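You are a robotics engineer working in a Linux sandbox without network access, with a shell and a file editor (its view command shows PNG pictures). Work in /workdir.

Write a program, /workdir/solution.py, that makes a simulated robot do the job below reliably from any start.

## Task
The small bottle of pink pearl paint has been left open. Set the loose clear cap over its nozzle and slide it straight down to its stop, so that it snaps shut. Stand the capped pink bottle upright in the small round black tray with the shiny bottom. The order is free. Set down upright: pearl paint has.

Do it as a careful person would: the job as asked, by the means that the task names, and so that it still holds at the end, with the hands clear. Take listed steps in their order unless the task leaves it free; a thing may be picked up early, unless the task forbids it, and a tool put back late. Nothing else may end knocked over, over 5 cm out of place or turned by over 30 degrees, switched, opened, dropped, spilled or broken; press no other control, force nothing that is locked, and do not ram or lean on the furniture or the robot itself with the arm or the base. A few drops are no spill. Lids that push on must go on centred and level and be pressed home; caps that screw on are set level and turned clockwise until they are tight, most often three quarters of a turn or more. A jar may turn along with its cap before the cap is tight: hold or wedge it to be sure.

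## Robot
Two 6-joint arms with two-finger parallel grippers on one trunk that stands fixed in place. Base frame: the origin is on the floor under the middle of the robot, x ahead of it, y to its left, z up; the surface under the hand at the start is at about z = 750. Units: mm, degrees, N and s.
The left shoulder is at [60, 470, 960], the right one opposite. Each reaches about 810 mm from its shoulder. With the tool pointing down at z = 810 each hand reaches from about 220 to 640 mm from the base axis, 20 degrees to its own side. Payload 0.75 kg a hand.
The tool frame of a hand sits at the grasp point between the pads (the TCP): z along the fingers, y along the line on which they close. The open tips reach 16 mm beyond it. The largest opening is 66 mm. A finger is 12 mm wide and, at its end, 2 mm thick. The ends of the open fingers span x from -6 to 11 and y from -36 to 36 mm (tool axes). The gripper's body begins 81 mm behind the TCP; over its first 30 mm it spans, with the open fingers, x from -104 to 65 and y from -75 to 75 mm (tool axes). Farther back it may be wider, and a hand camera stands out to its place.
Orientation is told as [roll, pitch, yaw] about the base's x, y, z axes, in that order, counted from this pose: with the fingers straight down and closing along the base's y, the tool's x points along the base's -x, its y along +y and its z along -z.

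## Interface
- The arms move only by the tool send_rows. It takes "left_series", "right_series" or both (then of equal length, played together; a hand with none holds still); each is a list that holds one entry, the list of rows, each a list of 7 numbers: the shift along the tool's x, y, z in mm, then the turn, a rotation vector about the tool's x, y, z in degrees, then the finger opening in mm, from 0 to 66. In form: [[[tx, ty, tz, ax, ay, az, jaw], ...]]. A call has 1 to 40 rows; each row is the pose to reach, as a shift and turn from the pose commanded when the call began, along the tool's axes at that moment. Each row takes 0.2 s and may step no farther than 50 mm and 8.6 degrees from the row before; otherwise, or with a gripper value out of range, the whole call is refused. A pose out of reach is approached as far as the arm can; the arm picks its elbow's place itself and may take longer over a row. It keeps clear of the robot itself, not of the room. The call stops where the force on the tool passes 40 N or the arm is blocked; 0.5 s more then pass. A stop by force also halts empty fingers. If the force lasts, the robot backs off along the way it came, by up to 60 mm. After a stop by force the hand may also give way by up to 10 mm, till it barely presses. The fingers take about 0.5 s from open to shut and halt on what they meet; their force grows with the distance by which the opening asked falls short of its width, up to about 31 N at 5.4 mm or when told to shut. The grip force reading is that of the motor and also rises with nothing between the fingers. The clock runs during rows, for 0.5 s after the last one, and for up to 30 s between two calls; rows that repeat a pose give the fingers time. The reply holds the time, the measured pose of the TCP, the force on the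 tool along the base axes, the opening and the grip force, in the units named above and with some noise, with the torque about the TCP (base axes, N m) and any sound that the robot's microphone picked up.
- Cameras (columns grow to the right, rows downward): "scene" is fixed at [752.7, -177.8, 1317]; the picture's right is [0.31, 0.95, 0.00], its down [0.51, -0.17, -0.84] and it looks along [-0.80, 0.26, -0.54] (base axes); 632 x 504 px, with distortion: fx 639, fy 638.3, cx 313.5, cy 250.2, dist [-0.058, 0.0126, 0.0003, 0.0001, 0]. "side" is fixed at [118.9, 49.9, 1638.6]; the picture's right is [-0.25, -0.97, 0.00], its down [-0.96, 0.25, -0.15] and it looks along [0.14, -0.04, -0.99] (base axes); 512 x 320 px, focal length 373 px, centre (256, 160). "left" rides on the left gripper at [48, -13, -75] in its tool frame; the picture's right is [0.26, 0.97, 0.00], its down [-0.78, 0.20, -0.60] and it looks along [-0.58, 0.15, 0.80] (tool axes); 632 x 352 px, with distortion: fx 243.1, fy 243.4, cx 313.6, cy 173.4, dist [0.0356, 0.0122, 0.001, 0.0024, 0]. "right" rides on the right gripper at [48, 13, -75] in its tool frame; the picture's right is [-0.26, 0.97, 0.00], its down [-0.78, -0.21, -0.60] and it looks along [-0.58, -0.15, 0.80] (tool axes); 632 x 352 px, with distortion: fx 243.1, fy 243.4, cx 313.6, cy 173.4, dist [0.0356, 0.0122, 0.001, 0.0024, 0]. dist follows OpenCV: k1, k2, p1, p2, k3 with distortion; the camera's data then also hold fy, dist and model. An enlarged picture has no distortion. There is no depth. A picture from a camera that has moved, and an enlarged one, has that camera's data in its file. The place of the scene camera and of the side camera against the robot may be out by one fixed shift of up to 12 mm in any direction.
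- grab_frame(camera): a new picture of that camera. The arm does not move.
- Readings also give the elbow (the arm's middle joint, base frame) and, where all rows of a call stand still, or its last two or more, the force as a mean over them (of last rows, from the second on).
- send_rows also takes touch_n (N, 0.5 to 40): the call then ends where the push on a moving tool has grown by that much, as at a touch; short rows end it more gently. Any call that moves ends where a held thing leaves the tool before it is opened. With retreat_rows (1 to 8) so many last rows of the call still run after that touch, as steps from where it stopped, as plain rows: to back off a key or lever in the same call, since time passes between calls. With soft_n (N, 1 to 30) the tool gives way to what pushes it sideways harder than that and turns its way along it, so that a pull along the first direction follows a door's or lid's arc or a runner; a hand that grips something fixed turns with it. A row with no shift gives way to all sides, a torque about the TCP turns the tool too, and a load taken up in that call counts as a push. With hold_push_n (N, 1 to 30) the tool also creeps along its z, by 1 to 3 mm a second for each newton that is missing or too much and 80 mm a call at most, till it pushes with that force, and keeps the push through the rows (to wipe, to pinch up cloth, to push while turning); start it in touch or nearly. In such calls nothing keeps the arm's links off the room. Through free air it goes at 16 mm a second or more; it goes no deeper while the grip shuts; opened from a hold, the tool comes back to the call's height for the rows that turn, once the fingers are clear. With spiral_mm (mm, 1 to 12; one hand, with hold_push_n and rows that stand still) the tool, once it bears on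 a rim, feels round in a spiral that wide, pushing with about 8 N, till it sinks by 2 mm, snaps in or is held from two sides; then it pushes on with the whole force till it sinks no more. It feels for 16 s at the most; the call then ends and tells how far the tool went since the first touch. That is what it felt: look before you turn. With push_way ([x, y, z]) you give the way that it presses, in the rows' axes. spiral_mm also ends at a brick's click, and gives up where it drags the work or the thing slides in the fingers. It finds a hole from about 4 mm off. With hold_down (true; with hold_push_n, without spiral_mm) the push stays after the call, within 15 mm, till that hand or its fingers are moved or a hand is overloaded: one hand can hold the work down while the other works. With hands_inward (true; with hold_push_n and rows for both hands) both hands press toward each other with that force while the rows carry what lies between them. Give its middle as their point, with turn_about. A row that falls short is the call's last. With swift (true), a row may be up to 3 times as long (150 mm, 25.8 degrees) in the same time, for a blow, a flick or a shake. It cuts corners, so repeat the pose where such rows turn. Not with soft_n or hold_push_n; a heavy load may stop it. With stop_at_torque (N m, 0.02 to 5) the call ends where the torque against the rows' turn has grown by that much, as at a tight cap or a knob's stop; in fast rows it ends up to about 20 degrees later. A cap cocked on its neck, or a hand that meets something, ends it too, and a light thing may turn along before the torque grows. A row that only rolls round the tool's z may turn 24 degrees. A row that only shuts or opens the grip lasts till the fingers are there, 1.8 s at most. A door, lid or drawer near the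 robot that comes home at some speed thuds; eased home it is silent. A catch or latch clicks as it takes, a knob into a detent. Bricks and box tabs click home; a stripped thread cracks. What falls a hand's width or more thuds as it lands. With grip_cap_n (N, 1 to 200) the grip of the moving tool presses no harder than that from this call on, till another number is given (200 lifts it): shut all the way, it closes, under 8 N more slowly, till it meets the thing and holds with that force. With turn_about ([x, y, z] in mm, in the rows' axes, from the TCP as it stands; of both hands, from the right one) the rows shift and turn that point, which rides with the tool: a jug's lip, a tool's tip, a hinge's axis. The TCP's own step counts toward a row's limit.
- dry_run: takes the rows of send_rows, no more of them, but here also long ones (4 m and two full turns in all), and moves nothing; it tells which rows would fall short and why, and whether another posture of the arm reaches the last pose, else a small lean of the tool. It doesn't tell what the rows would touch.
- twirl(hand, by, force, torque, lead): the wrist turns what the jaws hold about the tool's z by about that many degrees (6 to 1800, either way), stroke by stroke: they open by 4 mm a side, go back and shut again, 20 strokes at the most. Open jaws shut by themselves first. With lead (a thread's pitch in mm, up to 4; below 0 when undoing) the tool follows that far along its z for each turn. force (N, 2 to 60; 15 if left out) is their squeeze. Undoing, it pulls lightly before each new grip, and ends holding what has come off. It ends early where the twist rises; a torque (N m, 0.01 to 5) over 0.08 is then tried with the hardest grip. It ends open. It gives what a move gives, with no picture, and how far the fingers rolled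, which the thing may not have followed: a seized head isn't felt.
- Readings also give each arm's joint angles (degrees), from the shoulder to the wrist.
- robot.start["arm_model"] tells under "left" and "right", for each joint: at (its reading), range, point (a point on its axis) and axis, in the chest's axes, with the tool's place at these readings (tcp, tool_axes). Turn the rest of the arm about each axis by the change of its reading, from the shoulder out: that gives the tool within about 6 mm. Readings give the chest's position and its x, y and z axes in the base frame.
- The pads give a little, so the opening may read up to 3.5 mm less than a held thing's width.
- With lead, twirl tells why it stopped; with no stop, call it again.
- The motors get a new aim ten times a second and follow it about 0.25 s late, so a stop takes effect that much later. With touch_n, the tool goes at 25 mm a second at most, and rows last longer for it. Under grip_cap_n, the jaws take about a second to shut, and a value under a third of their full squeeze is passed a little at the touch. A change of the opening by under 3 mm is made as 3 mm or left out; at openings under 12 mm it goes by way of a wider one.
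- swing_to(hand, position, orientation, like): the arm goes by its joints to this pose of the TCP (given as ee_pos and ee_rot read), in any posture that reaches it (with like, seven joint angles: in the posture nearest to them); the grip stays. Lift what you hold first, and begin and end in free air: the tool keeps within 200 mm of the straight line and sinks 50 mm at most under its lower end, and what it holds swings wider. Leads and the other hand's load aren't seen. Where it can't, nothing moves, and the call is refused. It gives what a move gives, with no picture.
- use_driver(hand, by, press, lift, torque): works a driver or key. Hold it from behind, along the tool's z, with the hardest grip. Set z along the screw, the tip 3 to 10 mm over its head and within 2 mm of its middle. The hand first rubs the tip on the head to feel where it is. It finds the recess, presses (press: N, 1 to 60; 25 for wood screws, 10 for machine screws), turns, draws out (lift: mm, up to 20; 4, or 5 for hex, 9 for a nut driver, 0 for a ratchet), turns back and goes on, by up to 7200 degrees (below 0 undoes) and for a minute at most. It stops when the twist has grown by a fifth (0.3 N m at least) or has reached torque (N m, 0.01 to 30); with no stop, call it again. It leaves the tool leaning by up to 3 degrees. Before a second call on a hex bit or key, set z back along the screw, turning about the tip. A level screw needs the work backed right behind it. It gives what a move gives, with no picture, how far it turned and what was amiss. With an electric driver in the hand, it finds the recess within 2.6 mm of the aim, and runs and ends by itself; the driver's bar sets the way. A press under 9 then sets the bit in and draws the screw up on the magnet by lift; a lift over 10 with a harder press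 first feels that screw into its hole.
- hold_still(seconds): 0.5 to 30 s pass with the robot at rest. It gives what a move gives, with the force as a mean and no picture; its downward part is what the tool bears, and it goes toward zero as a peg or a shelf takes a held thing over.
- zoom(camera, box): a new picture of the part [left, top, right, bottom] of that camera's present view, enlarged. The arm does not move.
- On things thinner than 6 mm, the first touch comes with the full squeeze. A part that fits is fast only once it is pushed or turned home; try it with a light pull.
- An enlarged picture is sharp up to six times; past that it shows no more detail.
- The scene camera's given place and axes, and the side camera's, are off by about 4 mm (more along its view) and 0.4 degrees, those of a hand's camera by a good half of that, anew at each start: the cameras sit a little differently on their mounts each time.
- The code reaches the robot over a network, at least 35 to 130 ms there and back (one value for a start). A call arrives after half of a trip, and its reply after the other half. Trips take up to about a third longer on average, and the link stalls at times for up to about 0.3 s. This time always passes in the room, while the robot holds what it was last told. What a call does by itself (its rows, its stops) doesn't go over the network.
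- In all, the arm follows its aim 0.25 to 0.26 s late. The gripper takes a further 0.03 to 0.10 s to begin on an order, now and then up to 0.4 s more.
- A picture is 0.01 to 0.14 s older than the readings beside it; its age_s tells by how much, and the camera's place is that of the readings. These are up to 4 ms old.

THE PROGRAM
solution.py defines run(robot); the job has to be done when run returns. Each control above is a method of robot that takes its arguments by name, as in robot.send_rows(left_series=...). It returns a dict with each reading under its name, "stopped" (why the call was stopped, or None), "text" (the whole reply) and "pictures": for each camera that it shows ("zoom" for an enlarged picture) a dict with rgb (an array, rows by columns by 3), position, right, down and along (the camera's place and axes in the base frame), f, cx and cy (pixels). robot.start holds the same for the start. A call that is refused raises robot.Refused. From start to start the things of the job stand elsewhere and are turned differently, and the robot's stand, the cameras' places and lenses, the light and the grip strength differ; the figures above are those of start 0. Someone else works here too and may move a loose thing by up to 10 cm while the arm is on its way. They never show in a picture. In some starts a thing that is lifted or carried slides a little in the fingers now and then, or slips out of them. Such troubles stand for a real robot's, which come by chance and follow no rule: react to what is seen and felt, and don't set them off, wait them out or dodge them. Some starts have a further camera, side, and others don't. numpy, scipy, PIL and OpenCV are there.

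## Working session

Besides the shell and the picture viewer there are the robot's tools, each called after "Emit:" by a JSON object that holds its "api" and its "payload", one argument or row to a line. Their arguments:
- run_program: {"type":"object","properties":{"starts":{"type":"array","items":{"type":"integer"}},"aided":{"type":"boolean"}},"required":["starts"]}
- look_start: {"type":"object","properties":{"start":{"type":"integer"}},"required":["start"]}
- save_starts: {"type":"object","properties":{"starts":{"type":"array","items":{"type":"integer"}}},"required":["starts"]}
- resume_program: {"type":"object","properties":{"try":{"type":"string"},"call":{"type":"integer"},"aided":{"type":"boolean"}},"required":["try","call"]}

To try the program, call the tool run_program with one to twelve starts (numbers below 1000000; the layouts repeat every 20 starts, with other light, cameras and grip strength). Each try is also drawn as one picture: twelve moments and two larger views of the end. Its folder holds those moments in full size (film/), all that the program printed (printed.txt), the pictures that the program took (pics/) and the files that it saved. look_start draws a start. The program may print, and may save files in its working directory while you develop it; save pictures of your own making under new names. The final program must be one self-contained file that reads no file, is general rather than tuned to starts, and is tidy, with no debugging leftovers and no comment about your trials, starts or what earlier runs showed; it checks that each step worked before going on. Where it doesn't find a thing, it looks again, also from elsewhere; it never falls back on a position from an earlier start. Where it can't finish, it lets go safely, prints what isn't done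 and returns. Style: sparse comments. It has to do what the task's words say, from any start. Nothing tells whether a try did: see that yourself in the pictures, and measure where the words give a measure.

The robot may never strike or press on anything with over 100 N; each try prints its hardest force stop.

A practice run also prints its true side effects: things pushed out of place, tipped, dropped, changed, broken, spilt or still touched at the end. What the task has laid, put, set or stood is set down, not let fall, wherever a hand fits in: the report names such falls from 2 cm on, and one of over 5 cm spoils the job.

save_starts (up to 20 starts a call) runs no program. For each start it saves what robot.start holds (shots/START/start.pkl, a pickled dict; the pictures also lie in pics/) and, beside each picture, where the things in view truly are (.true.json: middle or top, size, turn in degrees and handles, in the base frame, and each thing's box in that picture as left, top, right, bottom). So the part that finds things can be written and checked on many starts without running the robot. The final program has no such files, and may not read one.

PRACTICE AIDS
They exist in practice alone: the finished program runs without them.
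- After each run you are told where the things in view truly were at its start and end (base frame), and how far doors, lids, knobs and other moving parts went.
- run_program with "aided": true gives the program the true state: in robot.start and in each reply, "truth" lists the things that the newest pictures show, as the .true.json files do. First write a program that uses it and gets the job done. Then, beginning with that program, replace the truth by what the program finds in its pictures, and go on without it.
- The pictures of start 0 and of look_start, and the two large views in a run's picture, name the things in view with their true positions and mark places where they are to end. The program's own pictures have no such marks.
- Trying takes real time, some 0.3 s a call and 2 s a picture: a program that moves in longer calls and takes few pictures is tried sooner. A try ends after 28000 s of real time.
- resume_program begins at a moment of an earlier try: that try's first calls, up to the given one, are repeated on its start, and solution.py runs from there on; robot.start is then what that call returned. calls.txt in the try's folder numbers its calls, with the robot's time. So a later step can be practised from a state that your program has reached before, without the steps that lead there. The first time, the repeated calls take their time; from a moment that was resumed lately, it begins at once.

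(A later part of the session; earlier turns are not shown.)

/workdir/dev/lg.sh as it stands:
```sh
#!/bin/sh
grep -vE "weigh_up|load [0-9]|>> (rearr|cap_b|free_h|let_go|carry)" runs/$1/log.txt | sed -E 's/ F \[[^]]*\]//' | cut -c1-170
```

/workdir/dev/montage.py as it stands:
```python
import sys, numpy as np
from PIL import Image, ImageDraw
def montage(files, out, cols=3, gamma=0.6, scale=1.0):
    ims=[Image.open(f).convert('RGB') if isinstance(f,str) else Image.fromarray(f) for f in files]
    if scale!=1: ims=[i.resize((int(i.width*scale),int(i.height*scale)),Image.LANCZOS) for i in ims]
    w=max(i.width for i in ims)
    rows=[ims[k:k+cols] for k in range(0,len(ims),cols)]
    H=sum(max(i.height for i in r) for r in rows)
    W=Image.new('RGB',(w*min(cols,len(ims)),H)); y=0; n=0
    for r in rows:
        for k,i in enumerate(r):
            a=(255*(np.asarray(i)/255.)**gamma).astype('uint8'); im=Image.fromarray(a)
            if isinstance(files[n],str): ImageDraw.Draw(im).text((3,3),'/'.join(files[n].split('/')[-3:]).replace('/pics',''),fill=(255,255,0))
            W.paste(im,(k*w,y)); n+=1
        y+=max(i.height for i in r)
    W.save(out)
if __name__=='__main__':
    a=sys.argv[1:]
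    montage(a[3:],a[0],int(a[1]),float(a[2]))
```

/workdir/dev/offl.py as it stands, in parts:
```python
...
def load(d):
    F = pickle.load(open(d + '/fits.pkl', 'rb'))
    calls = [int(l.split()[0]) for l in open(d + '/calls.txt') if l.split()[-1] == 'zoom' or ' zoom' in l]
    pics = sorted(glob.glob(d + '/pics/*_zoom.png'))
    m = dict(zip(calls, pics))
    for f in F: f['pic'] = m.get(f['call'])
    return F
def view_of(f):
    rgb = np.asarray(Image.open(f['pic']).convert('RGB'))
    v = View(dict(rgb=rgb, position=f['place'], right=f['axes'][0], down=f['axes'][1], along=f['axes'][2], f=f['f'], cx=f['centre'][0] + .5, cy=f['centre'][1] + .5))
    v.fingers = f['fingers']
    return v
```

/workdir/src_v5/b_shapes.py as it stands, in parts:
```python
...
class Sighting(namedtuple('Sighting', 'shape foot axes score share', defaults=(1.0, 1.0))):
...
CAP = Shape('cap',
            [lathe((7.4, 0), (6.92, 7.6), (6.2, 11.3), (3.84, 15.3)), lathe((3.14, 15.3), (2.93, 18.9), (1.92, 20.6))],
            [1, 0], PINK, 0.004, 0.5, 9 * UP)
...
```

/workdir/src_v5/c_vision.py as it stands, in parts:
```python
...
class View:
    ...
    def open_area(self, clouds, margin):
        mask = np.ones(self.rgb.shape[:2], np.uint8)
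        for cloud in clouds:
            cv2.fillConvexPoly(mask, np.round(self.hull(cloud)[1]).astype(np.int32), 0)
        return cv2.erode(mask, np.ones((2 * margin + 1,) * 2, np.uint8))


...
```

```bash
cd /workdir && dev/lg.sh 029_start127 | head -150
```

```text
   0.0 0 >> survey cap [ 370. -170.  760.] bottle [ 332. -155.  791.] tray [402.  21. 756.]
   7.5 3 go r [ 256.1 -142.3 1000.9] err [ 1.1 -2.3  0.9] jaw 66.0  
   7.5 4   fit 1 fingers calibrate 0.65 0.50 foot [0.1 0.1 1.9] axis [ 0.   0.3 57.3]
   7.5 6   fit 2 pink bottle identify 0.22 1.00 foot [353.9 -93.9 757.8] axis [-10.3 -55.9   7.1]
   7.5 6   fit 3 pink bottle identify 0.71 1.00 foot [ 333.2 -142.3  750.6] axis [-0.4 -1.3 57.3]
   7.5 8   fit 4 cap identify 0.49 1.00 foot [ 632.4 -259.   741.3] axis [ 9.1 56.6  0.2]
   7.5 8   fit 5 cap identify 0.31 1.00 foot [ 636.5 -250.1  745.5] axis [ 5.2  0.  57.1]
   7.5 9   fit 6 cap identify 0.30 1.00 foot [628.3 154.7 764.9] axis [ 25.8 -51.1   1.2]
   7.5 9   fit 7 cap identify 0.17 1.00 foot [643.3 150.6 754.7] axis [-2.4 -0.  57.2]
   7.5 10   fit 8 cap identify 0.54 1.00 foot [ 383.4 -162.8  741.1] axis [-57.1  -0.6  -4.5]
   7.5 10   fit 9 cap identify 0.49 1.00 foot [ 370.6 -161.8  750.4] axis [-0.8 -0.1 57.3]
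  11.4 11 go r [ 344.3 -140.  1000.4] err [-0.7  0.   0.4] jaw 66.0  
  11.4 13   fit 10 tray identify 0.69 0.62 foot [398.2  25.1 751. ] axis [-0.   0.3 57.3]
  11.4 15   fit 11 blue bottle identify 0.49 0.62 foot [401.7 275.6 772.2] axis [  0.8 -57.1   4.2]
  11.4 15   fit 12 blue bottle identify 0.69 0.27 foot [399.7 208.2 746.6] axis [-0.   1.7 57.3]
  11.4 17   fit 13 cap identify 0.58 1.00 foot [ 363.1 -164.8  758.3] axis [56.5 -2.9  8.8]
  11.4 17   fit 14 cap identify 0.84 1.00 foot [ 372.3 -165.6  751. ] axis [-1.   0.2 57.3]
  11.4 17   like cap up 1.78
  11.4 17   like cap lying 1.27
  11.4 17 ## HOOK moved_cap
  11.4 17 ## shift cap [84.3  7.3  0. ]
  11.4 17 ## HOOK moved_bottle
  11.4 17 ## shift pink bottle [ 48.3 -57.7   0. ]
  11.4 17 >> pick cap [ 370. -170.  760.] bottle [ 332. -155.  791.] tray [402.  21. 756.]
  22.2 18 go r [ 473.7 -155.7  887. ] err [ 0.9 -1.2 -1. ] jaw 66.0  
  22.2 20   fit 15 pink bottle identify 0.38 1.00 foot [ 340.4 -154.9  760.1] axis [-56.7  -8.   -2. ]
  22.2 20   fit 16 pink bottle identify 0.77 1.00 foot [ 332.4 -156.9  751.7] axis [ 0.3 -0.3 57.3]
  22.2 22   fit 17 cap identify 0.30 1.00 foot [ 458.  -150.2  755.5] axis [  7.5 -56.8   1.6]
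  22.2 22   fit 18 cap identify 0.23 1.00 foot [ 460.1 -172.7  739.7] axis [-1.6  3.6 57.2]
  22.2 24   fit 19 cap identify 0.30 1.00 foot [ 208.  -214.1  760.9] axis [-25.2  51.2   5.1]
  22.2 24   fit 20 cap identify 0.22 1.00 foot [ 208.6 -197.   749.4] axis [ 1.4  2.3 57.2]
  22.2 25   fit 21 cap identify 0.38 1.00 foot [ 192.9 -154.5  742.9] axis [ 13.8 -55.5  -4.2]
  22.2 25   fit 22 cap identify 0.23 1.00 foot [ 203.7 -154.6  734. ] axis [-5.8 -7.  56.6]
  22.2 26   fit 23 cap identify 0.48 1.00 foot [ 476.1 -259.1  756.1] axis [-28.7  49.5  -1.4]
  22.2 26   fit 24 cap identify 0.38 1.00 foot [ 473.8 -251.   757.8] axis [-10.8  -1.4  56.3]
  22.2 28   fit 25 cap identify 0.60 1.00 foot [364.  248.9 754.6] axis [-40.8  39.9  -5.1]
  22.2 28   fit 26 cap identify 0.41 1.00 foot [355.4 257.8 740.9] axis [-2.8  4.3 57.1]
  22.2 28   like cap lying 0.00
  22.2 29   fit 27 cap identify 0.32 1.00 foot [ 269.  -146.4  757.5] axis [ 22.3 -52.6  -4.5]
  22.2 29   fit 28 cap identify 0.29 1.00 foot [ 268.3 -149.9  752. ] axis [-0.3  0.3 57.3]
  22.2 30   fit 29 cap identify 0.33 1.00 foot [269.2 -57.5 744.5] axis [ 50.7 -26.6   2.6]
  22.2 30   fit 30 cap identify 0.27 1.00 foot [276.8 -60.6 742.4] axis [ 1.2 -2.5 57.2]
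  22.2 30 !! pick Setback the cap is no longer where it was
  22.2 30 !! cap_bottle Setback the cap is no longer where it was
  22.2 30 >> recover cap [ 370. -170.  760.] bottle [ 332. -155.  791.] tray [402.  21. 756.]
  28.8 32 >> survey cap [ 370. -170.  760.] bottle [ 332. -155.  791.]
  33.2 33 go r [ 255.2 -140.6 1000.2] err [ 0.2 -0.6  0.2] jaw 66.0  
  33.2 35   fit 31 cap identify 0.44 1.00 foot [ 627.  -300.4  745.2] axis [12.3 56.   0.9]
  33.2 35   fit 32 cap identify 0.20 1.00 foot [ 612.5 -270.8  763.3] axis [-2.9  4.8 57. ]
  33.2 36   fit 33 cap identify 0.61 0.96 foot [ 478.2 -272.4  747.5] axis [13.7 55.6 -1.4]
  33.2 36   fit 34 cap identify 0.45 1.00 foot [ 476.9 -249.8  735.4] axis [-1.5 -1.2 57.3]
  33.2 36   like cap lying 0.00
  33.2 37   fit 35 cap identify 0.51 1.00 foot [ 363.5 -166.5  747. ] axis [52.  21.2 11.6]
  33.2 37   fit 36 cap identify 0.44 1.00 foot [ 367.7 -162.4  747.8] axis [-0.1 -0.1 57.3]
  36.6 38 go r [ 344.9 -139.8 1000.6] err [-0.1  0.2  0.6] jaw 66.0  
  36.6 40   fit 37 cap identify 0.57 1.00 foot [ 376.7 -168.9  744.8] axis [-54.3  18.4  -0.5]
  36.6 40   fit 38 cap identify 0.84 1.00 foot [ 368.9 -166.3  749. ] axis [-0.2  0.2 57.3]
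  36.6 40   like cap up 1.78
  36.6 40   like cap lying 1.28
  36.6 40 >> pick cap [ 370. -170.  760.] bottle [ 332. -155.  791.] tray [402.  21. 756.]
  45.7 41 go r [ 387.7 -171.3  888.2] err [-0.5 -0.4  0.2] jaw 66.0  
  45.7 43   fit 39 pink bottle identify 0.25 1.00 foot [ 360.5 -157.6  745.7] axis [-51.3  25.5  -2.2]
  45.7 43   fit 40 pink bottle identify 0.74 1.00 foot [ 331.7 -153.8  750.9] axis [ 0.2 -0.1 57.3]
  45.7 45   fit 41 blue bottle identify 0.34 1.00 foot [398.4 223.2 746.1] axis [-12.2  55.6   7. ]
  45.7 45   fit 42 blue bottle identify 0.61 0.40 foot [399.  199.9 750.8] axis [ 0.4  0.6 57.3]
  45.7 46   fit 43 cap identify 0.61 1.00 foot [ 363.2 -161.9  747.4] axis [ 42.3 -38.7  -0.7]
  45.7 46   fit 44 cap identify 0.78 1.00 foot [ 369.1 -167.   747.8] axis [-0.1 -0.4 57.3]
  45.7 46   like cap up 0.00
  45.7 46   like cap lying 0.00
  45.7 48   fit 45 cap identify 0.45 1.00 foot [397.4  68.  753.1] axis [-56.2 -10.9  -0.7]
  45.7 48   fit 46 cap identify 0.34 1.00 foot [387.1  72.5 743.3] axis [-2.7 -0.8 57.2]
  45.7 49   fit 47 cap identify 0.51 1.00 foot [ 362.6 -166.4  748.4] axis [57.2  0.6  3.7]
  45.7 49   fit 48 cap identify 0.77 1.00 foot [ 369.1 -167.1  747.7] axis [ 0.1 -0.3 57.3]
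  45.7 49   like cap up 0.00
  45.7 50   fit 49 cap identify 0.54 0.56 foot [384.7 316.5 742.6] axis [13.5 55.7  0.2]
  45.7 50   fit 50 cap identify 0.59 0.39 foot [389.7 310.3 741.1] axis [ 0.2  2.6 57.2]
  45.7 52   fit 51 cap identify 0.58 1.00 foot [362.6 251.4 751.6] axis [-42.9  37.7  -4.5]
  45.7 52   fit 52 cap identify 0.46 1.00 foot [355.2 258.1 740.5] axis [-2.8  4.1 57.1]
  45.7 52   like cap lying 0.00
  45.7 53   fit 53 cap identify 0.41 1.00 foot [ 276.2 -149.4  755.1] axis [32.  47.5  0.6]
  45.7 53   fit 54 cap identify 0.37 1.00 foot [ 272.7 -143.5  742.9] axis [ 1.5  7.4 56.8]
  45.7 54   fit 55 cap identify 0.45 1.00 foot [ 474.3 -261.5  761.6] axis [-56.8  -7.7   1.3]
  45.7 54   fit 56 cap identify 0.49 1.00 foot [ 467.6 -261.8  754.7] axis [-3.3 -0.7 57.2]
  45.7 54 !! pick Setback the cap is no longer where it was
  45.7 54 !! cap_bottle Setback the cap is no longer where it was
  45.7 54 >> recover cap [ 370. -170.  760.] bottle [ 332. -155.  791.] tray [402.  21. 756.]
  52.5 56 >> survey cap [ 370. -170.  760.] bottle [ 332. -155.  791.]
  56.9 57 go r [ 254.2 -140.7 1000.6] err [-0.8 -0.7  0.6] jaw 66.0  
  56.9 59   fit 57 cap identify 0.33 1.00 foot [623.7 153.7 761.1] axis [ 22.  -52.8   2.9]
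  56.9 59   fit 58 cap identify 0.19 1.00 foot [642.2 137.9 753.3] axis [-0.  -4.  57.2]
  56.9 60   fit 59 cap identify 0.39 1.00 foot [ 606.4 -259.   755.4] axis [ 4.9 57.   3.9]
  56.9 60   fit 60 cap identify 0.24 1.00 foot [ 622.8 -246.3  749.3] axis [ 2.6  5.3 57. ]
  56.9 61   fit 61 cap identify 0.53 1.00 foot [ 478.9 -271.5  747.1] axis [18.2 54.  -6.1]
  56.9 61   fit 62 cap identify 0.45 1.00 foot [ 475.6 -248.3  737.8] axis [-1.9 -0.6 57.3]
  60.5 62 go r [ 345.6 -140.5  999.8] err [ 0.6 -0.5 -0.2] jaw 66.0  
  60.5 64   fit 63 cap identify 0.59 1.00 foot [ 377.9 -167.   740.1] axis [-57.    5.    3.3]
  60.5 64   fit 64 cap identify 0.81 1.00 foot [ 369.  -165.9  749.5] axis [-0.4  0.2 57.3]
  60.5 64   like cap up 1.75
  60.5 64   like cap lying 1.29
  60.5 64 >> pick cap [ 370. -170.  760.] bottle [ 332. -155.  791.] tray [402.  21. 756.]
  69.5 65 go r [ 387.3 -170.3  888.7] err [-0.   0.2  0.7] jaw 66.0  
  69.5 67   fit 65 pink bottle identify 0.21 1.00 foot [ 363.7 -156.7  752.8] axis [-56.2   5.5   9.6]
  69.5 67   fit 66 pink bottle identify 0.73 1.00 foot [ 330.8 -153.8  751.1] axis [ 0.5 -0.2 57.3]
  69.5 69   fit 67 blue bottle identify 0.34 0.87 foot [430.1 275.2 747.3] axis [-51.   26.2   0.5]
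  69.5 69   fit 68 blue bottle identify 0.50 0.48 foot [396.8 212.4 743.4] axis [ 0.2  5.5 57. ]
  69.5 70   fit 69 cap identify 0.60 1.00 foot [ 376.1 -169.4  751. ] axis [-52.6  17.1  15. ]
  69.5 70   fit 70 cap identify 0.76 1.00 foot [ 369.  -167.1  747.8] axis [-0.  -0.5 57.3]
  69.5 70   like cap up 0.00
  69.5 70   like cap lying 0.00
  69.5 72   fit 71 cap identify 0.59 1.00 foot [ 361.3 -162.9  741.7] axis [ 48.9 -29.7   4. ]
  69.5 72   fit 72 cap identify 0.76 1.00 foot [ 369.2 -167.3  747.7] axis [ 0.  -0.3 57.3]
  69.5 72   like cap up 0.00
  69.5 72   like cap lying 0.00
  69.5 73   fit 73 cap identify 0.41 1.00 foot [359.3  62.1 748. ] axis [56.7 -8.4 -0.3]
  69.5 73   fit 74 cap identify 0.28 1.00 foot [373.3  66.7 741.6] axis [-2.8  6.8 56.8]
  69.5 74   fit 75 cap identify 0.25 0.58 foot [399.4 337.1 747.2] axis [-38.6 -42.4  -1.4]
  69.5 74   fit 76 cap identify 0.60 0.47 foot [390.4 317.5 738. ] axis [-0.3  3.3 57.2]
  69.5 74   like cap up 0.00
  69.5 76   fit 77 cap identify 0.57 1.00 foot [361.6 251.7 750.4] axis [-40.2  40.7  -1.8]
  69.5 76   fit 78 cap identify 0.48 1.00 foot [356.7 256.5 743.1] axis [-1.3  1.3 57.3]
  69.5 76   like cap lying 1.32
  69.5 76 !! pick Replan 
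  69.5 76 !! cap_bottle Replan 
  69.5 76 >> restand cap [ 370. -170.  760.] bottle [ 332. -155.  791.] tray [402.  21. 756.]
  69.5 76 >> pick cap [ 370. -170.  760.] bottle [ 332. -155.  791.] tray [402.  21. 756.]
  90.7 79 go l [341.9 270.5 890. ] err [-2.   0.9  2. ] jaw 66.0  
  90.7 80   fit 79 fingers calibrate 0.83 0.50 foot [ 3.1  0.3 -3.6] axis [ 0.1 -0.1 57.3]
  90.7 82   fit 80 blue bottle identify 0.21 1.00 foot [472.1 173.6 757.8] axis [-55.7  13.4  -1.4]
  90.7 82   fit 81 blue bottle identify 0.71 1.00 foot [405.6 202.5 747.8] axis [-0.6 -2.4 57.2]
  90.7 83   fit 82 cap identify 0.32 1.00 foot [376.2 280.4 759. ] axis [  9.5 -56.4  -3.7]
  90.7 83   fit 83 cap identify 0.24 1.00 foot [344.6 249.9 745. ] axis [ 3.9 -5.1 56.9]
  90.7 85   fit 84 cap identify 0.37 1.00 foot [396.6 195.8 748.5] axis [32.4 47.2  2.6]
  90.7 85   fit 85 cap identify 0.24 1.00 foot [395.6 203.2 746.4] axis [ 3.9 -7.  56.7]
  90.7 86   fit 86 cap identify 0.60 1.00 foot [457.9 148.6 750.4] axis [ 42.4 -38.    6.1]
  90.7 86   fit 87 cap identify 0.52 1.00 foot [467.8 146.5 741. ] axis [ 1.1 -5.6 57. ]
  90.7 86   like cap lying 0.00
  90.7 87   fit 88 cap identify 0.64 1.00 foot [498.4 207.6 756.2] axis [-27.4 -50.2  -3.6]
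  90.7 87   fit 89 cap identify 0.70 1.00 foot [499.4 198.9 755.3] axis [ 6.9 -3.1 56.8]
  90.7 87   like cap up 0.00
  90.7 87   like cap lying 0.00
  90.7 89   fit 90 cap identify 0.58 1.00 foot [362.6 250.3 752.1] axis [-39.6  41.4  -1.7]
  90.7 89   fit 91 cap identify 0.40 1.00 foot [355.1 258.2 740.4] axis [-2.7  4.4 57.1]
  90.7 89   like cap lying 1.27
  95.7 91 go l [344.5 269.2 888.6] err [-0.8  0.9  0.6] jaw 32.0  
  98.2 92 go l [353.  259.5 807.4] err [-0.1 -0.7  1. ] jaw 32.0  
  98.2 93   fit 92 cap track 0.18 0.80 foot [350.3 247.3 746.1] axis [-40.   41.   -1.5]
  98.2 93 !! pick Setback the cap is lost from sight
  98.2 93 !! restand Setback the cap is lost from sight
  98.2 93 !! rearrange Setback the cap is lost from sight
  98.2 93 !! cap_bottle Setback the cap is lost from sight
```

View /workdir/runs/029_start127/film.png

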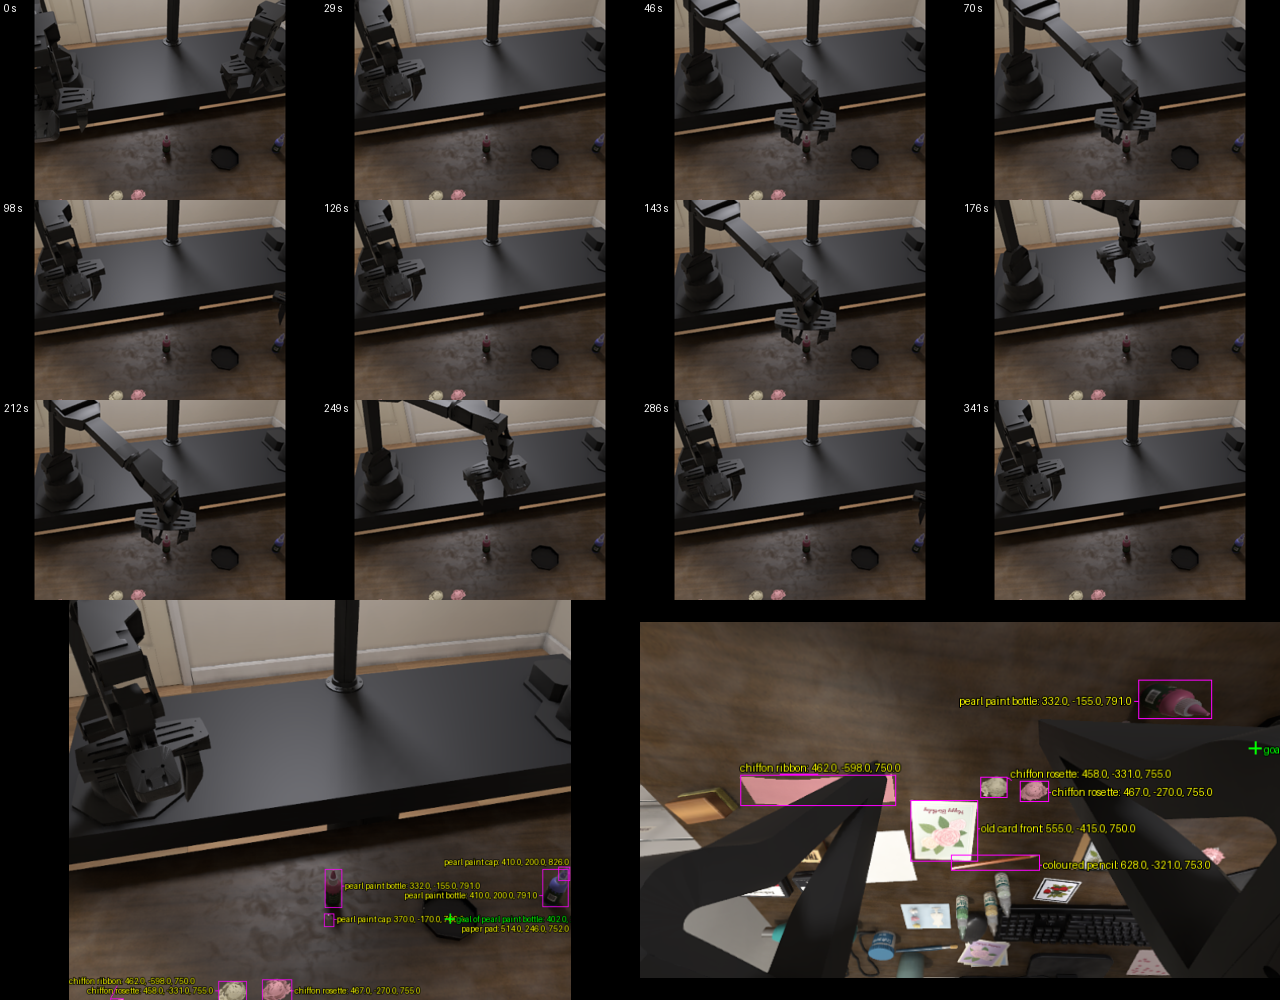

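```bash
cd /workdir && ls runs/029_start127 | grep -v fit[0-9] | head; ls runs/029_start127/pics | head -5; ls dev; cat dev/offl.py | head -80; python3 dev/montage.py pics/m.png 2 1 runs/029_start127/fit044.jpg runs/029_start127/fit038.jpg runs/029_start127/fit078.jpg runs/029_start127/fit077.jpg
```

```text
calls.txt
film
film.png
fits.pkl
log.txt
pics
printed.txt
solution.py
000_left.json
000_left.png
000_right.json
000_right.png
000_scene.json
_h.py
an2.py
an3.py
an4.py
an5.py
base.py
botstat.py
capstat.pkl
capstat.py
capstat2.py
ex1.py
ex10.py
ex11.py
ex2.py
ex3.py
ex4.py
ex5.py
ex6.py
ex7.py
ex8.py
ex9.py
feas.py
feas2.py
geo.py
harness.py
hooks.py
l1.py
l2.py
l3.py
l4.py
l5.py
l6.py
l7.py
learn.py
lg.sh
likestat.py
montage.py
offl.py
ortho.py
plot.py
rec.py
reg.py
t.py
t1.py
t2.py
t3.py
t4.py
w1.py
w2.py
w3.py
w4.py
import glob, pickle, sys, os, numpy as np
from PIL import Image
ns = {}
exec(''.join(open(f).read() for f in sorted(glob.glob('/workdir/src/[a-f]_*.py'))), ns)
globals().update(ns)
np.set_printoptions(suppress=True, precision=2, linewidth=220)
def load(d):
    F = pickle.load(open(d + '/fits.pkl', 'rb'))
    calls = [int(l.split()[0]) for l in open(d + '/calls.txt') if l.split()[-1] == 'zoom' or ' zoom' in l]
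    pics = sorted(glob.glob(d + '/pics/*_zoom.png'))
    m = dict(zip(calls, pics))
    for f in F: f['pic'] = m.get(f['call'])
    return F
def view_of(f):
    rgb = np.asarray(Image.open(f['pic']).convert('RGB'))
    v = View(dict(rgb=rgb, position=f['place'], right=f['axes'][0], down=f['axes'][1], along=f['axes'][2], f=f['f'], cx=f['centre'][0] + .5, cy=f['centre'][1] + .5))
    v.fingers = f['fingers']
    return v
```

View /workdir/pics/m.png

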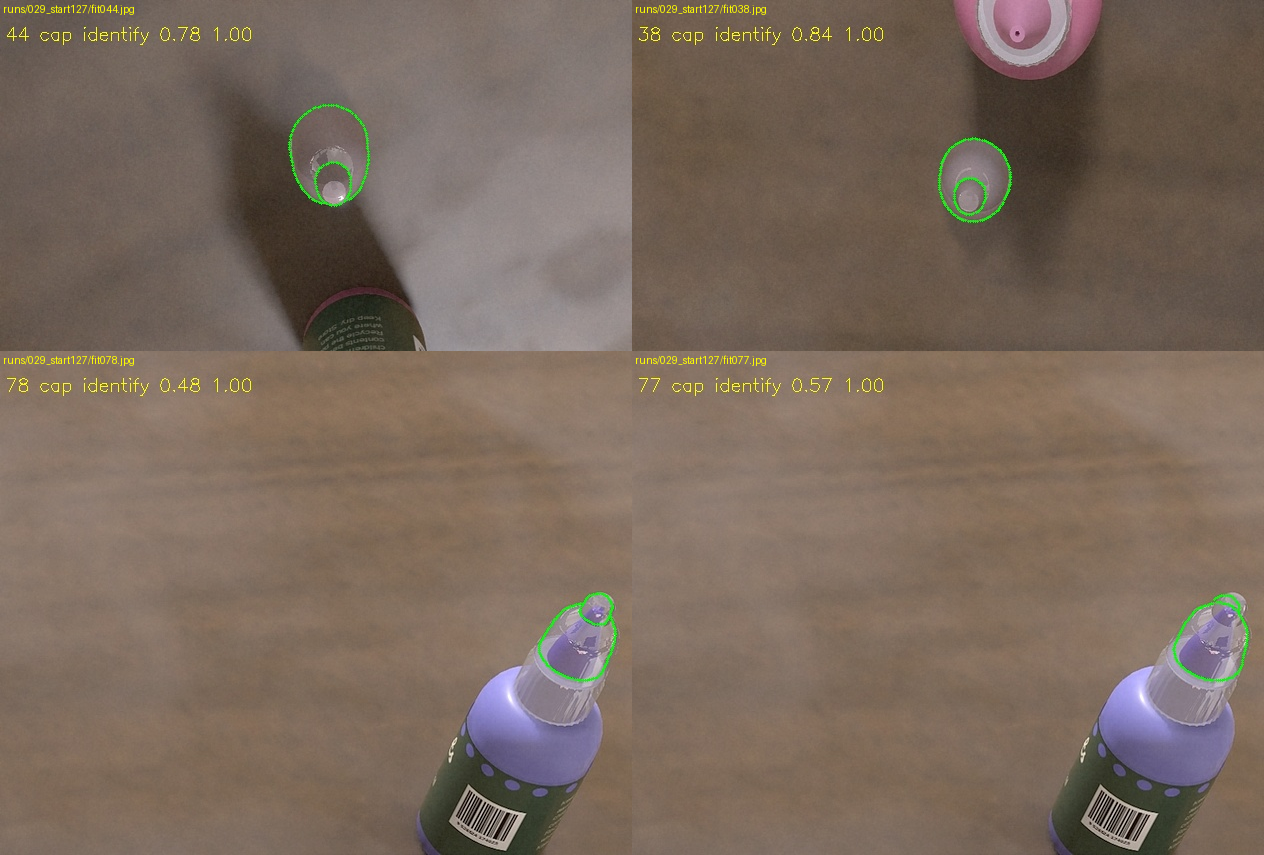

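```bash
cd /workdir && cat dev/likestat.py; cat dev/capstat2.py
```

```text
import sys, glob, re, pickle
sys.path.insert(0, 'dev')
from offl import *
R = {(r['run'], r['n']): r for r in pickle.load(open('dev/capstat.pkl','rb'))}
res = {}
for d in sorted(glob.glob('runs/02[0-4]_*')):
    for f in load(d):
        r = R.get((d[5:], f['n']))
        if r and r['score'] > 0.55 and r['share'] > 0.4:
            s = Sighting(CAP, *f['fit']); v = likeness(view_of(f), s, f['cover'])
            res.setdefault((r['run'], r['call']), []).append((v, s.upright, r))
for k, g in res.items():
    v, up, r = max(g, key=lambda x: x[0])
    true = r['dist'] < 45
    if true and (v == 0 or up != (r['tz'] > 757.5)) or not true and v > 0: print(true, k, r['n'], '%.2f' % v, up, r['tz'], int(r['dist']), '%.2f' % r['score'], r['diff'])
import pickle, numpy as np
np.set_printoptions(suppress=True, precision=2, linewidth=220)
R = pickle.load(open('/workdir/dev/capstat.pkl','rb'))
best = {}
for r in R:
    k = (r['run'], r['call'])
    if k not in best or r['score'] > best[k]['score']: best[k] = r
B = [r for r in best.values() if r['score'] > 0.55]
T = [r for r in B if r['dist'] < 45]; F = [r for r in B if r['dist'] >= 45]
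for name, G in (('true', T), ('false', F)):
    print(name, len(G))
    A = np.array([[r['score'], r['iou'], *r['diff'], r['far']] for r in G])
    print(np.percentile(A, [0, 3, 10, 50, 90, 97, 100], axis=0))
for r in sorted(F, key=lambda r: -r['iou'])[:10] + sorted(T, key=lambda r: r['iou'])[:8]: print(r['run'], r['n'], '%.2f %.2f iou %.2f' % (r['score'], r['share'], r['iou']), r['diff'], int(r['dist']), int(r['far']))
by = {}
for r in R:
    if r['dist'] < 45: by.setdefault((r['run'], r['call']), []).append(r)
st, ly = [], []
for k, g in by.items():
    if len(g) == 2 and max(x['score'] for x in g) > 0.6:
        a, b = g
        (st if a['tz'] > 757.5 else ly).append((round(float(a['iou'] - b['iou']), 2), round(a['score'] - b['score'], 2), int(a['far']), k[0][2:], a['n']))
print(len(st), sorted(st)[:14]); print(len(ly), sorted(ly)[::-1][:12])
```

```bash
cd /workdir && cat dev/capstat.py; ls -d runs/*/ | sed 's/_start.*//' | sort | uniq -c | tail -22
python3 - <<'E'
import glob, re, numpy as np
rows = {}
for f in sorted(glob.glob('runs/0[12]*/log.txt')):
    for l in open(f):
        m = re.search(r'fit (\d+) (cap|pink bottle|tray) (track|kept) ([-\d.]+) ([\d.]+)', l)
        if m: rows.setdefault((m[2], m[3]), []).append((float(m[4]), float(m[5]), f[5:-8], m[1]))
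for k, v in rows.items():
    v.sort(); print(k, len(v), np.percentile([x[0] for x in v], [1, 5, 25, 50])); print('   ', v[:14])
E
```

```text
import sys, glob, re, pickle
sys.path.insert(0, 'dev')
from offl import *
def overlap(view, seen, cover):
    k = view.scale(seen.middle)
    inside = 1 - view.open_area(seen.clouds, 0)
    free = view.open_area(cover, 3) > 0
    away = cv2.distanceTransform(1 - inside, cv2.DIST_L2, 3) / k
    colours = view.colours(max(1.0, round(0.4 * k)))
    a, b = (away == 0) & free, (away > 0) & (away < 8) & free
    if a.sum() < 10 or b.sum() < 10: return 0, np.zeros(3)
    base = np.median(colours[b], 0)
    diff = np.median(colours[a], 0) - base
    level = np.clip((np.abs(colours[..., 0] - base[0]) / max(diff[0], 0.02) - 0.25) / 0.5, 0, 1)
    return level[a].sum() / (a.sum() + level[b].sum()), diff
rows = []
for d in sorted(glob.glob('runs/02[0-9]_*')):
    truth = None; tr = {}; pend = []
    for line in open(d + '/log.txt'):
        m = re.search(r'>> (\w+) cap \[([^\]]*)\]', line)
        if m:
            t = np.array(m.group(2).split(), float)
            if t[2] < 800 or t[1] < 150:
                truth = t
                for n in pend: tr[n] = t
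                pend = []
        m = re.search(r'fit (\d+) cap identify', line)
        if m:
            tr[int(m.group(1))] = truth
            if truth is not None and truth[2] > 762: pend.append(int(m.group(1)))
    F = [f for f in load(d) if f['name'] == 'cap' and f['who'] == 'identify' and f['fit']]
    for f in F:
        s = Sighting(CAP, *f['fit'])
        if s.score < 0.45: continue
        v = view_of(f)
        iou, diff = overlap(v, s, f['cover'])
        t = tr.get(f['n'])
        dist = 999 if t is None else np.linalg.norm((t - s.middle)[:2])
        rows.append(dict(run=d[5:], n=f['n'], call=f['call'], score=s.score, share=s.share, up=s.upright, dist=dist, tz=None if t is None else t[2], diff=diff, iou=iou, far=np.linalg.norm(v.place - s.foot)))
pickle.dump(rows, open('dev/capstat.pkl', 'wb'))
      1 runs/008
      1 runs/009
      1 runs/010
      1 runs/011
      6 runs/012
      1 runs/013
      1 runs/014
      1 runs/015
      6 runs/016
      1 runs/017
     12 runs/018
      4 runs/019
      8 runs/020
      4 runs/021
      6 runs/022
      6 runs/023
      6 runs/024
      6 runs/025
      6 runs/026
      6 runs/027
     12 runs/028
      6 runs/029
('cap', 'track') 335 [0.2202 0.7    0.8    0.84  ]
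    [(0.12, 0.69, '024_start98', '96'), (0.18, 0.8, '029_start127', '92'), (0.2, 0.97, '029_start127', '283'), (0.21, 1.0, '029_start127', '318'), (0.24, 1.0, '024_start95', '144'), (0.28, 1.0, '024_start95', '57'), (0.31, 0.96, '024_start97', '183'), (0.33, 1.0, '024_start95', '52'), (0.37, 1.0, '024_start95', '62'), (0.39, 1.0, '024_start98', '113'), (0.55, 1.0, '024_start98', '112'), (0.59, 1.0, '024_start95', '86'), (0.59, 1.0, '024_start98', '95'), (0.62, 1.0, '024_start95', '87')]
('pink bottle', 'track') 582 [0.49 0.55 0.63 0.68]
    [(0.1, 1.0, '024_start95', '244'), (0.11, 1.0, '024_start95', '249'), (0.44, 0.58, '018_start68', '23'), (0.46, 1.0, '019_start67', '31'), (0.47, 1.0, '019_start67', '71'), (0.49, 1.0, '021_start82', '37'), (0.49, 1.0, '022_start88', '52'), (0.49, 1.0, '022_start89', '57'), (0.5, 1.0, '020_start75', '29'), (0.5, 1.0, '020_start78', '35'), (0.5, 1.0, '020_start79', '31'), (0.5, 1.0, '022_start88', '53'), (0.5, 1.0, '022_start89', '58'), (0.5, 1.0, '023_start90', '111')]
('cap', 'kept') 162 [0.2466 0.5505 0.7225 0.855 ]
    [(0.17, 0.87, '024_start97', '190'), (0.21, 0.91, '025_start95', '28'), (0.27, 0.85, '024_start97', '35'), (0.28, 0.85, '024_start97', '234'), (0.29, 0.91, '023_start93', '27'), (0.41, 0.94, '025_start100', '43'), (0.48, 0.93, '023_start90', '70'), (0.53, 0.91, '025_start95', '43'), (0.55, 0.96, '023_start95', '39'), (0.56, 0.93, '024_start95', '31'), (0.58, 0.88, '024_start96', '69'), (0.58, 0.92, '024_start98', '175'), (0.58, 0.93, '025_start101', '36'), (0.58, 0.94, '024_start95', '26')]
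('pink bottle', 'kept') 420 [0.4019 0.4495 0.72   0.77  ]
    [(0.22, 0.93, '026_start105', '47'), (0.35, 0.92, '019_start67', '37'), (0.36, 0.93, '019_start67', '32'), (0.39, 0.89, '019_start67', '42'), (0.4, 0.89, '019_start67', '47'), (0.41, 0.89, '019_start67', '56'), (0.41, 0.9, '020_start73', '31'), (0.41, 0.91, '019_start65', '37'), (0.42, 0.91, '019_start65', '42'), (0.42, 0.91, '019_start65', '47'), (0.42, 0.92, '019_start70', '30'), (0.43, 0.89, '019_start65', '63'), (0.43, 0.89, '020_start73', '36'), (0.43, 0.89, '020_start73', '41')]
```

```bash
cd /workdir && python3 - <<'E'
import glob, re, numpy as np
rows = {}
for f in sorted(glob.glob('runs/02[2-9]*/log.txt')):
    for l in open(f):
        m = re.search(r'fit (\d+) (pink bottle) (track) ([-\d.]+) ([\d.]+)', l)
        if m: rows.setdefault((m[2], m[3]), []).append((float(m[4]), float(m[5]), f[5:-8], m[1]))
for k, v in rows.items():
    v.sort(); print(k, len(v), np.percentile([x[0] for x in v], [1, 5, 25, 50])); print('   ', v[:20])
E
python3 dev/montage.py pics/m.png 2 1 runs/022_start88/fit052.jpg runs/022_start89/fit057.jpg runs/023_start90/fit111.jpg runs/022_start88/fit050.jpg; python3 dev/capstat.py; python3 dev/capstat2.py
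```

```text
('pink bottle', 'track') 416 [0.5    0.5675 0.63   0.68  ]
    [(0.1, 1.0, '024_start95', '244'), (0.11, 1.0, '024_start95', '249'), (0.49, 1.0, '022_start88', '52'), (0.49, 1.0, '022_start89', '57'), (0.5, 1.0, '022_start88', '53'), (0.5, 1.0, '022_start89', '58'), (0.5, 1.0, '023_start90', '111'), (0.5, 1.0, '023_start91', '90'), (0.51, 1.0, '023_start90', '105'), (0.52, 1.0, '022_start87', '56'), (0.53, 1.0, '026_start103', '54'), (0.54, 1.0, '023_start94', '40'), (0.54, 1.0, '027_start114', '44'), (0.55, 1.0, '022_start84', '52'), (0.55, 1.0, '022_start89', '56'), (0.56, 0.92, '026_start103', '32'), (0.56, 0.92, '026_start103', '33'), (0.56, 1.0, '023_start91', '89'), (0.56, 1.0, '023_start93', '63'), (0.56, 1.0, '026_start103', '53')]
true 311
[[  0.57   0.42   0.04  -0.03  -0.03 201.83]
 [  0.73   0.43   0.04  -0.01   0.08 206.95]
 [  0.76   0.76   0.04   0.01   0.15 212.45]
 [  0.82   0.89   0.07   0.12   0.46 226.17]
 [  0.87   0.92   0.08   0.15   0.69 400.4 ]
 [  0.89   0.94   0.09   0.17   0.76 692.21]
 [  0.91   0.96   0.1    0.19   0.96 989.18]]
false 95
[[   0.55    0.31    0.05   -0.11   -1.11  193.62]
 [   0.56    0.35    0.07   -0.08   -1.02  201.54]
 [   0.57    0.44    0.09   -0.05   -0.62  208.53]
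 [   0.65    0.49    0.14    0.04    0.12  412.71]
 [   0.74    0.63    0.25    0.24    0.85  978.34]
 [   0.91    0.79    0.31    0.28    1.07  981.46]
 [   0.94    0.87    0.38    0.32    1.24 1538.57]]
024_start97 65 0.74 1.00 iou 0.87 [0.08 0.15 0.63] 47 354
029_start127 188 0.94 1.00 iou 0.82 [ 0.31 -0.11 -0.43] 118 299
029_start127 216 0.93 1.00 iou 0.82 [ 0.31 -0.11 -0.44] 117 298
024_start95 96 0.74 1.00 iou 0.78 [0.08 0.02 0.22] 62 717
024_start100 79 0.71 0.12 iou 0.77 [ 0.05  0.23 -0.77] 523 326
024_start95 155 0.90 1.00 iou 0.76 [ 0.31  0.03 -0.19] 189 792
024_start95 120 0.94 1.00 iou 0.74 [ 0.27 -0.09 -0.83] 310 889
024_start95 201 0.71 1.00 iou 0.74 [ 0.31  0.04 -0.2 ] 161 763
024_start100 212 0.57 1.00 iou 0.67 [0.08 0.16 1.11] 73 345
024_start100 122 0.56 1.00 iou 0.64 [0.07 0.16 1.07] 70 336
029_start127 240 0.75 1.00 iou 0.42 [ 0.04 -0.01  0.08] 2 220
029_start127 299 0.77 1.00 iou 0.42 [ 0.04 -0.01  0.08] 2 220
029_start127 110 0.77 1.00 iou 0.42 [ 0.04 -0.01  0.09] 3 219
029_start127 214 0.77 1.00 iou 0.43 [ 0.04 -0.01  0.08] 2 220
029_start127 262 0.76 1.00 iou 0.43 [ 0.04 -0.01  0.08] 2 221
029_start127 44 0.78 1.00 iou 0.43 [ 0.04 -0.01  0.09] 3 222
029_start127 186 0.77 1.00 iou 0.43 [ 0.04 -0.01  0.08] 2 221
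029_start127 268 0.79 1.00 iou 0.43 [ 0.04 -0.01  0.09] 2 221
207 [(-0.24, -0.26, 344, '9_start127', 255), (-0.24, -0.19, 216, '7_start109', 10), (-0.23, -0.4, 227, '3_start95', 31), (-0.23, -0.29, 208, '8_start124', 10), (-0.22, -0.19, 354, '8_start120', 5), (-0.21, -0.32, 342, '9_start127', 99), (-0.21, -0.28, 341, '9_start127', 177), (-0.21, -0.22, 222, '9_start129', 22), (-0.2, -0.29, 345, '9_start127', 229), (-0.2, -0.27, 345, '9_start127', 203), (-0.2, -0.26, 326, '9_start127', 13), (-0.2, -0.24, 219, '8_start118', 13), (-0.2, -0.23, 344, '7_start113', 5), (-0.2, -0.16, 215, '7_start111', 17)]
86 [(-0.08, -0.05, 220, '4_start97', 31), (-0.1, -0.08, 212, '4_start97', 96), (-0.1, -0.15, 224, '4_start97', 229), (-0.1, -0.24, 223, '4_start97', 114), (-0.1, -0.35, 260, '4_start98', 43), (-0.11, 0.0, 214, '4_start97', 51), (-0.11, -0.01, 211, '4_start97', 84), (-0.11, -0.04, 386, '4_start96', 22), (-0.11, -0.15, 223, '4_start97', 217), (-0.11, -0.19, 212, '4_start97', 49), (-0.11, -0.26, 220, '4_start97', 86), (-0.11, -0.26, 213, '4_start97', 108)]
```

View /workdir/pics/m.png

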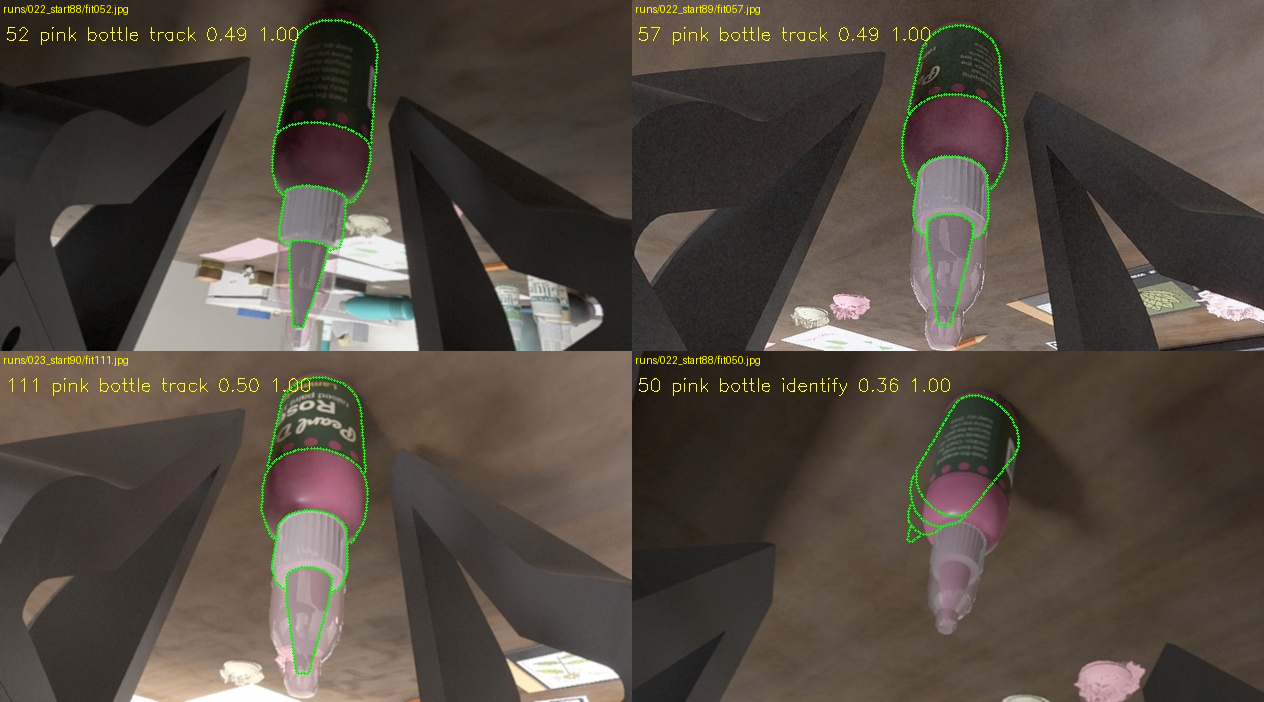

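```bash
cd /workdir && cat > dev/capstat3.py <<'E'
import sys, glob, re, pickle
sys.path.insert(0, 'dev')
from offl import *
R = pickle.load(open('dev/capstat.pkl', 'rb'))
best = {}
for r in R:
    k = (r['run'], r['call'])
    if k not in best or r['score'] > best[k]['score']: best[k] = r
B = {(r['run'], r['n']): r for r in best.values() if r['score'] > 0.5 and r['share'] > 0.4}
out = []
for d in sorted(glob.glob('runs/02[0-9]_*')):
    for f in load(d):
        r = B.get((d[5:], f['n']))
        if not r: continue
        view, seen = view_of(f), Sighting(CAP, *f['fit'])
        scale = view.scale(seen.middle)
        free = view.open_area(f['cover'], 3) > 0
        away = cv2.distanceTransform(view.open_area(seen.clouds, 0), cv2.DIST_L2, 3) / scale
        inside, around = free & (away == 0), free & (away > 0) & (away < 8)
        if min(inside.sum(), around.sum()) < 10: continue
        colours = view.colours(max(1, round(0.4 * scale)))
        r = dict(r, inside=colours[inside][::7], around=colours[around][::7], away=away[around][::7])
        out.append(r)
pickle.dump(out, open('dev/capstat3.pkl', 'wb'))
E
python3 dev/capstat3.py; cat > dev/capstat4.py <<'E'
import pickle, numpy as np
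np.set_printoptions(suppress=True, precision=2, linewidth=220)
R = pickle.load(open('dev/capstat3.pkl', 'rb'))
def measure(r, mode):
    base = np.median(r['around'], 0); a, b = r['inside'] - base, r['around'] - base
    tint = np.median(a, 0); k = max(tint[0], 0.02)
    f = {'abs': lambda c: np.clip(2 * np.abs(c) / k - 0.5, 0, 1),
         'signed': lambda c: np.clip(2 * c / k - 0.5, 0, 1),
         'neg': lambda c: np.clip(2 * c / k - 0.5, 0, 1) + (c < -0.08),
         'abs06': lambda c: np.clip(2 * np.abs(c) / max(k, 0.05) - 0.5, 0, 1)}[mode]
    iou = f(a[:, 0]).sum() / (len(a) + f(b[:, 0]).sum())
    return iou, tint
for mode in ('abs', 'signed', 'neg'):
    T, F = [], []
    for r in R:
        iou, tint = measure(r, mode)
        ok = tint[0] < 0.13 and tint[2] > -0.15
        (T if r['dist'] < 50 else F).append((round(float((r['score'] + iou) * ok), 2), round(r['score'], 2), r['run'][2:].replace('start', ''), r['n'], int(r['far'])))
    print(mode, len(T), len(F)); 
    seen = set(); print(' T', [t for t in sorted(T) if not (t[2], t[4] // 50) in seen and not seen.add((t[2], t[4] // 50))][:12])
    seen = set(); print(' F', [t for t in sorted(F)[::-1] if not (t[2], t[4] // 50) in seen and not seen.add((t[2], t[4] // 50))][:12])
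E
python3 dev/capstat4.py
```

```text
abs 313 115
 T [(0.96, 0.51, '9_127', 35, 366), (1.04, 0.53, '6_107', 6, 368), (1.08, 0.62, '2_87', 5, 384), (1.17, 0.75, '9_127', 240, 220), (1.22, 0.78, '6_107', 21, 218), (1.27, 0.83, '2_87', 24, 223), (1.29, 0.73, '6_108', 14, 220), (1.44, 0.84, '2_89', 33, 230), (1.47, 0.8, '4_97', 51, 214), (1.53, 0.68, '8_123', 13, 213), (1.53, 0.7, '3_91', 64, 234), (1.53, 0.76, '9_128', 23, 218)]
 F [(1.52, 0.74, '4_95', 96, 717), (1.24, 0.57, '4_100', 212, 345), (1.12, 0.59, '9_128', 19, 484), (1.12, 0.58, '9_128', 17, 445), (1.08, 0.62, '9_127', 171, 452), (1.07, 0.66, '4_95', 115, 412), (1.07, 0.63, '4_99', 83, 299), (1.05, 0.69, '4_100', 164, 241), (1.03, 0.57, '4_95', 178, 660), (1.03, 0.57, '2_85', 14, 263), (1.01, 0.54, '4_99', 81, 205), (1.0, 0.61, '9_127', 33, 446)]
signed 313 115
 T [(0.96, 0.51, '9_127', 35, 366), (1.04, 0.53, '6_107', 6, 368), (1.08, 0.62, '2_87', 5, 384), (1.49, 0.8, '4_97', 51, 214), (1.54, 0.68, '8_123', 13, 213), (1.55, 0.7, '3_91', 64, 234), (1.55, 0.76, '4_100', 21, 217), (1.56, 0.71, '6_103', 12, 218), (1.56, 0.72, '1_83', 12, 218), (1.56, 0.75, '9_127', 236, 220), (1.58, 0.74, '4_95', 12, 213), (1.59, 0.73, '3_94', 10, 218)]
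 F [(1.52, 0.74, '4_95', 96, 717), (1.24, 0.57, '4_100', 212, 345), (1.21, 0.62, '9_127', 171, 452), (1.2, 0.61, '9_127', 33, 446), (1.19, 0.59, '9_128', 19, 484), (1.13, 0.58, '9_128', 17, 445), (1.12, 0.69, '4_100', 164, 241), (1.07, 0.66, '4_95', 115, 412), (1.07, 0.63, '4_99', 83, 299), (1.07, 0.57, '4_95', 178, 660), (1.07, 0.54, '4_100', 78, 252), (1.05, 0.57, '2_85', 14, 263)]
neg 313 115
 T [(0.96, 0.51, '9_127', 35, 366), (1.04, 0.53, '6_107', 6, 368), (1.08, 0.62, '2_87', 5, 384), (1.44, 0.84, '2_89', 33, 230), (1.49, 0.8, '4_97', 51, 214), (1.54, 0.68, '8_123', 13, 213), (1.55, 0.7, '3_91', 64, 234), (1.55, 0.76, '4_100', 21, 217), (1.56, 0.71, '6_103', 12, 218), (1.56, 0.72, '1_83', 12, 218), (1.56, 0.75, '9_127', 236, 220), (1.58, 0.74, '4_95', 12, 213)]
 F [(1.52, 0.74, '4_95', 96, 717), (1.24, 0.57, '4_100', 212, 345), (1.2, 0.62, '9_127', 171, 452), (1.19, 0.59, '9_128', 19, 484), (1.13, 0.58, '9_128', 17, 445), (1.08, 0.69, '4_100', 164, 241), (1.08, 0.61, '9_127', 33, 446), (1.07, 0.66, '4_95', 115, 412), (1.07, 0.63, '4_99', 83, 299), (1.07, 0.57, '4_95', 178, 660), (1.07, 0.54, '4_100', 78, 252), (1.05, 0.57, '2_85', 14, 263)]
```

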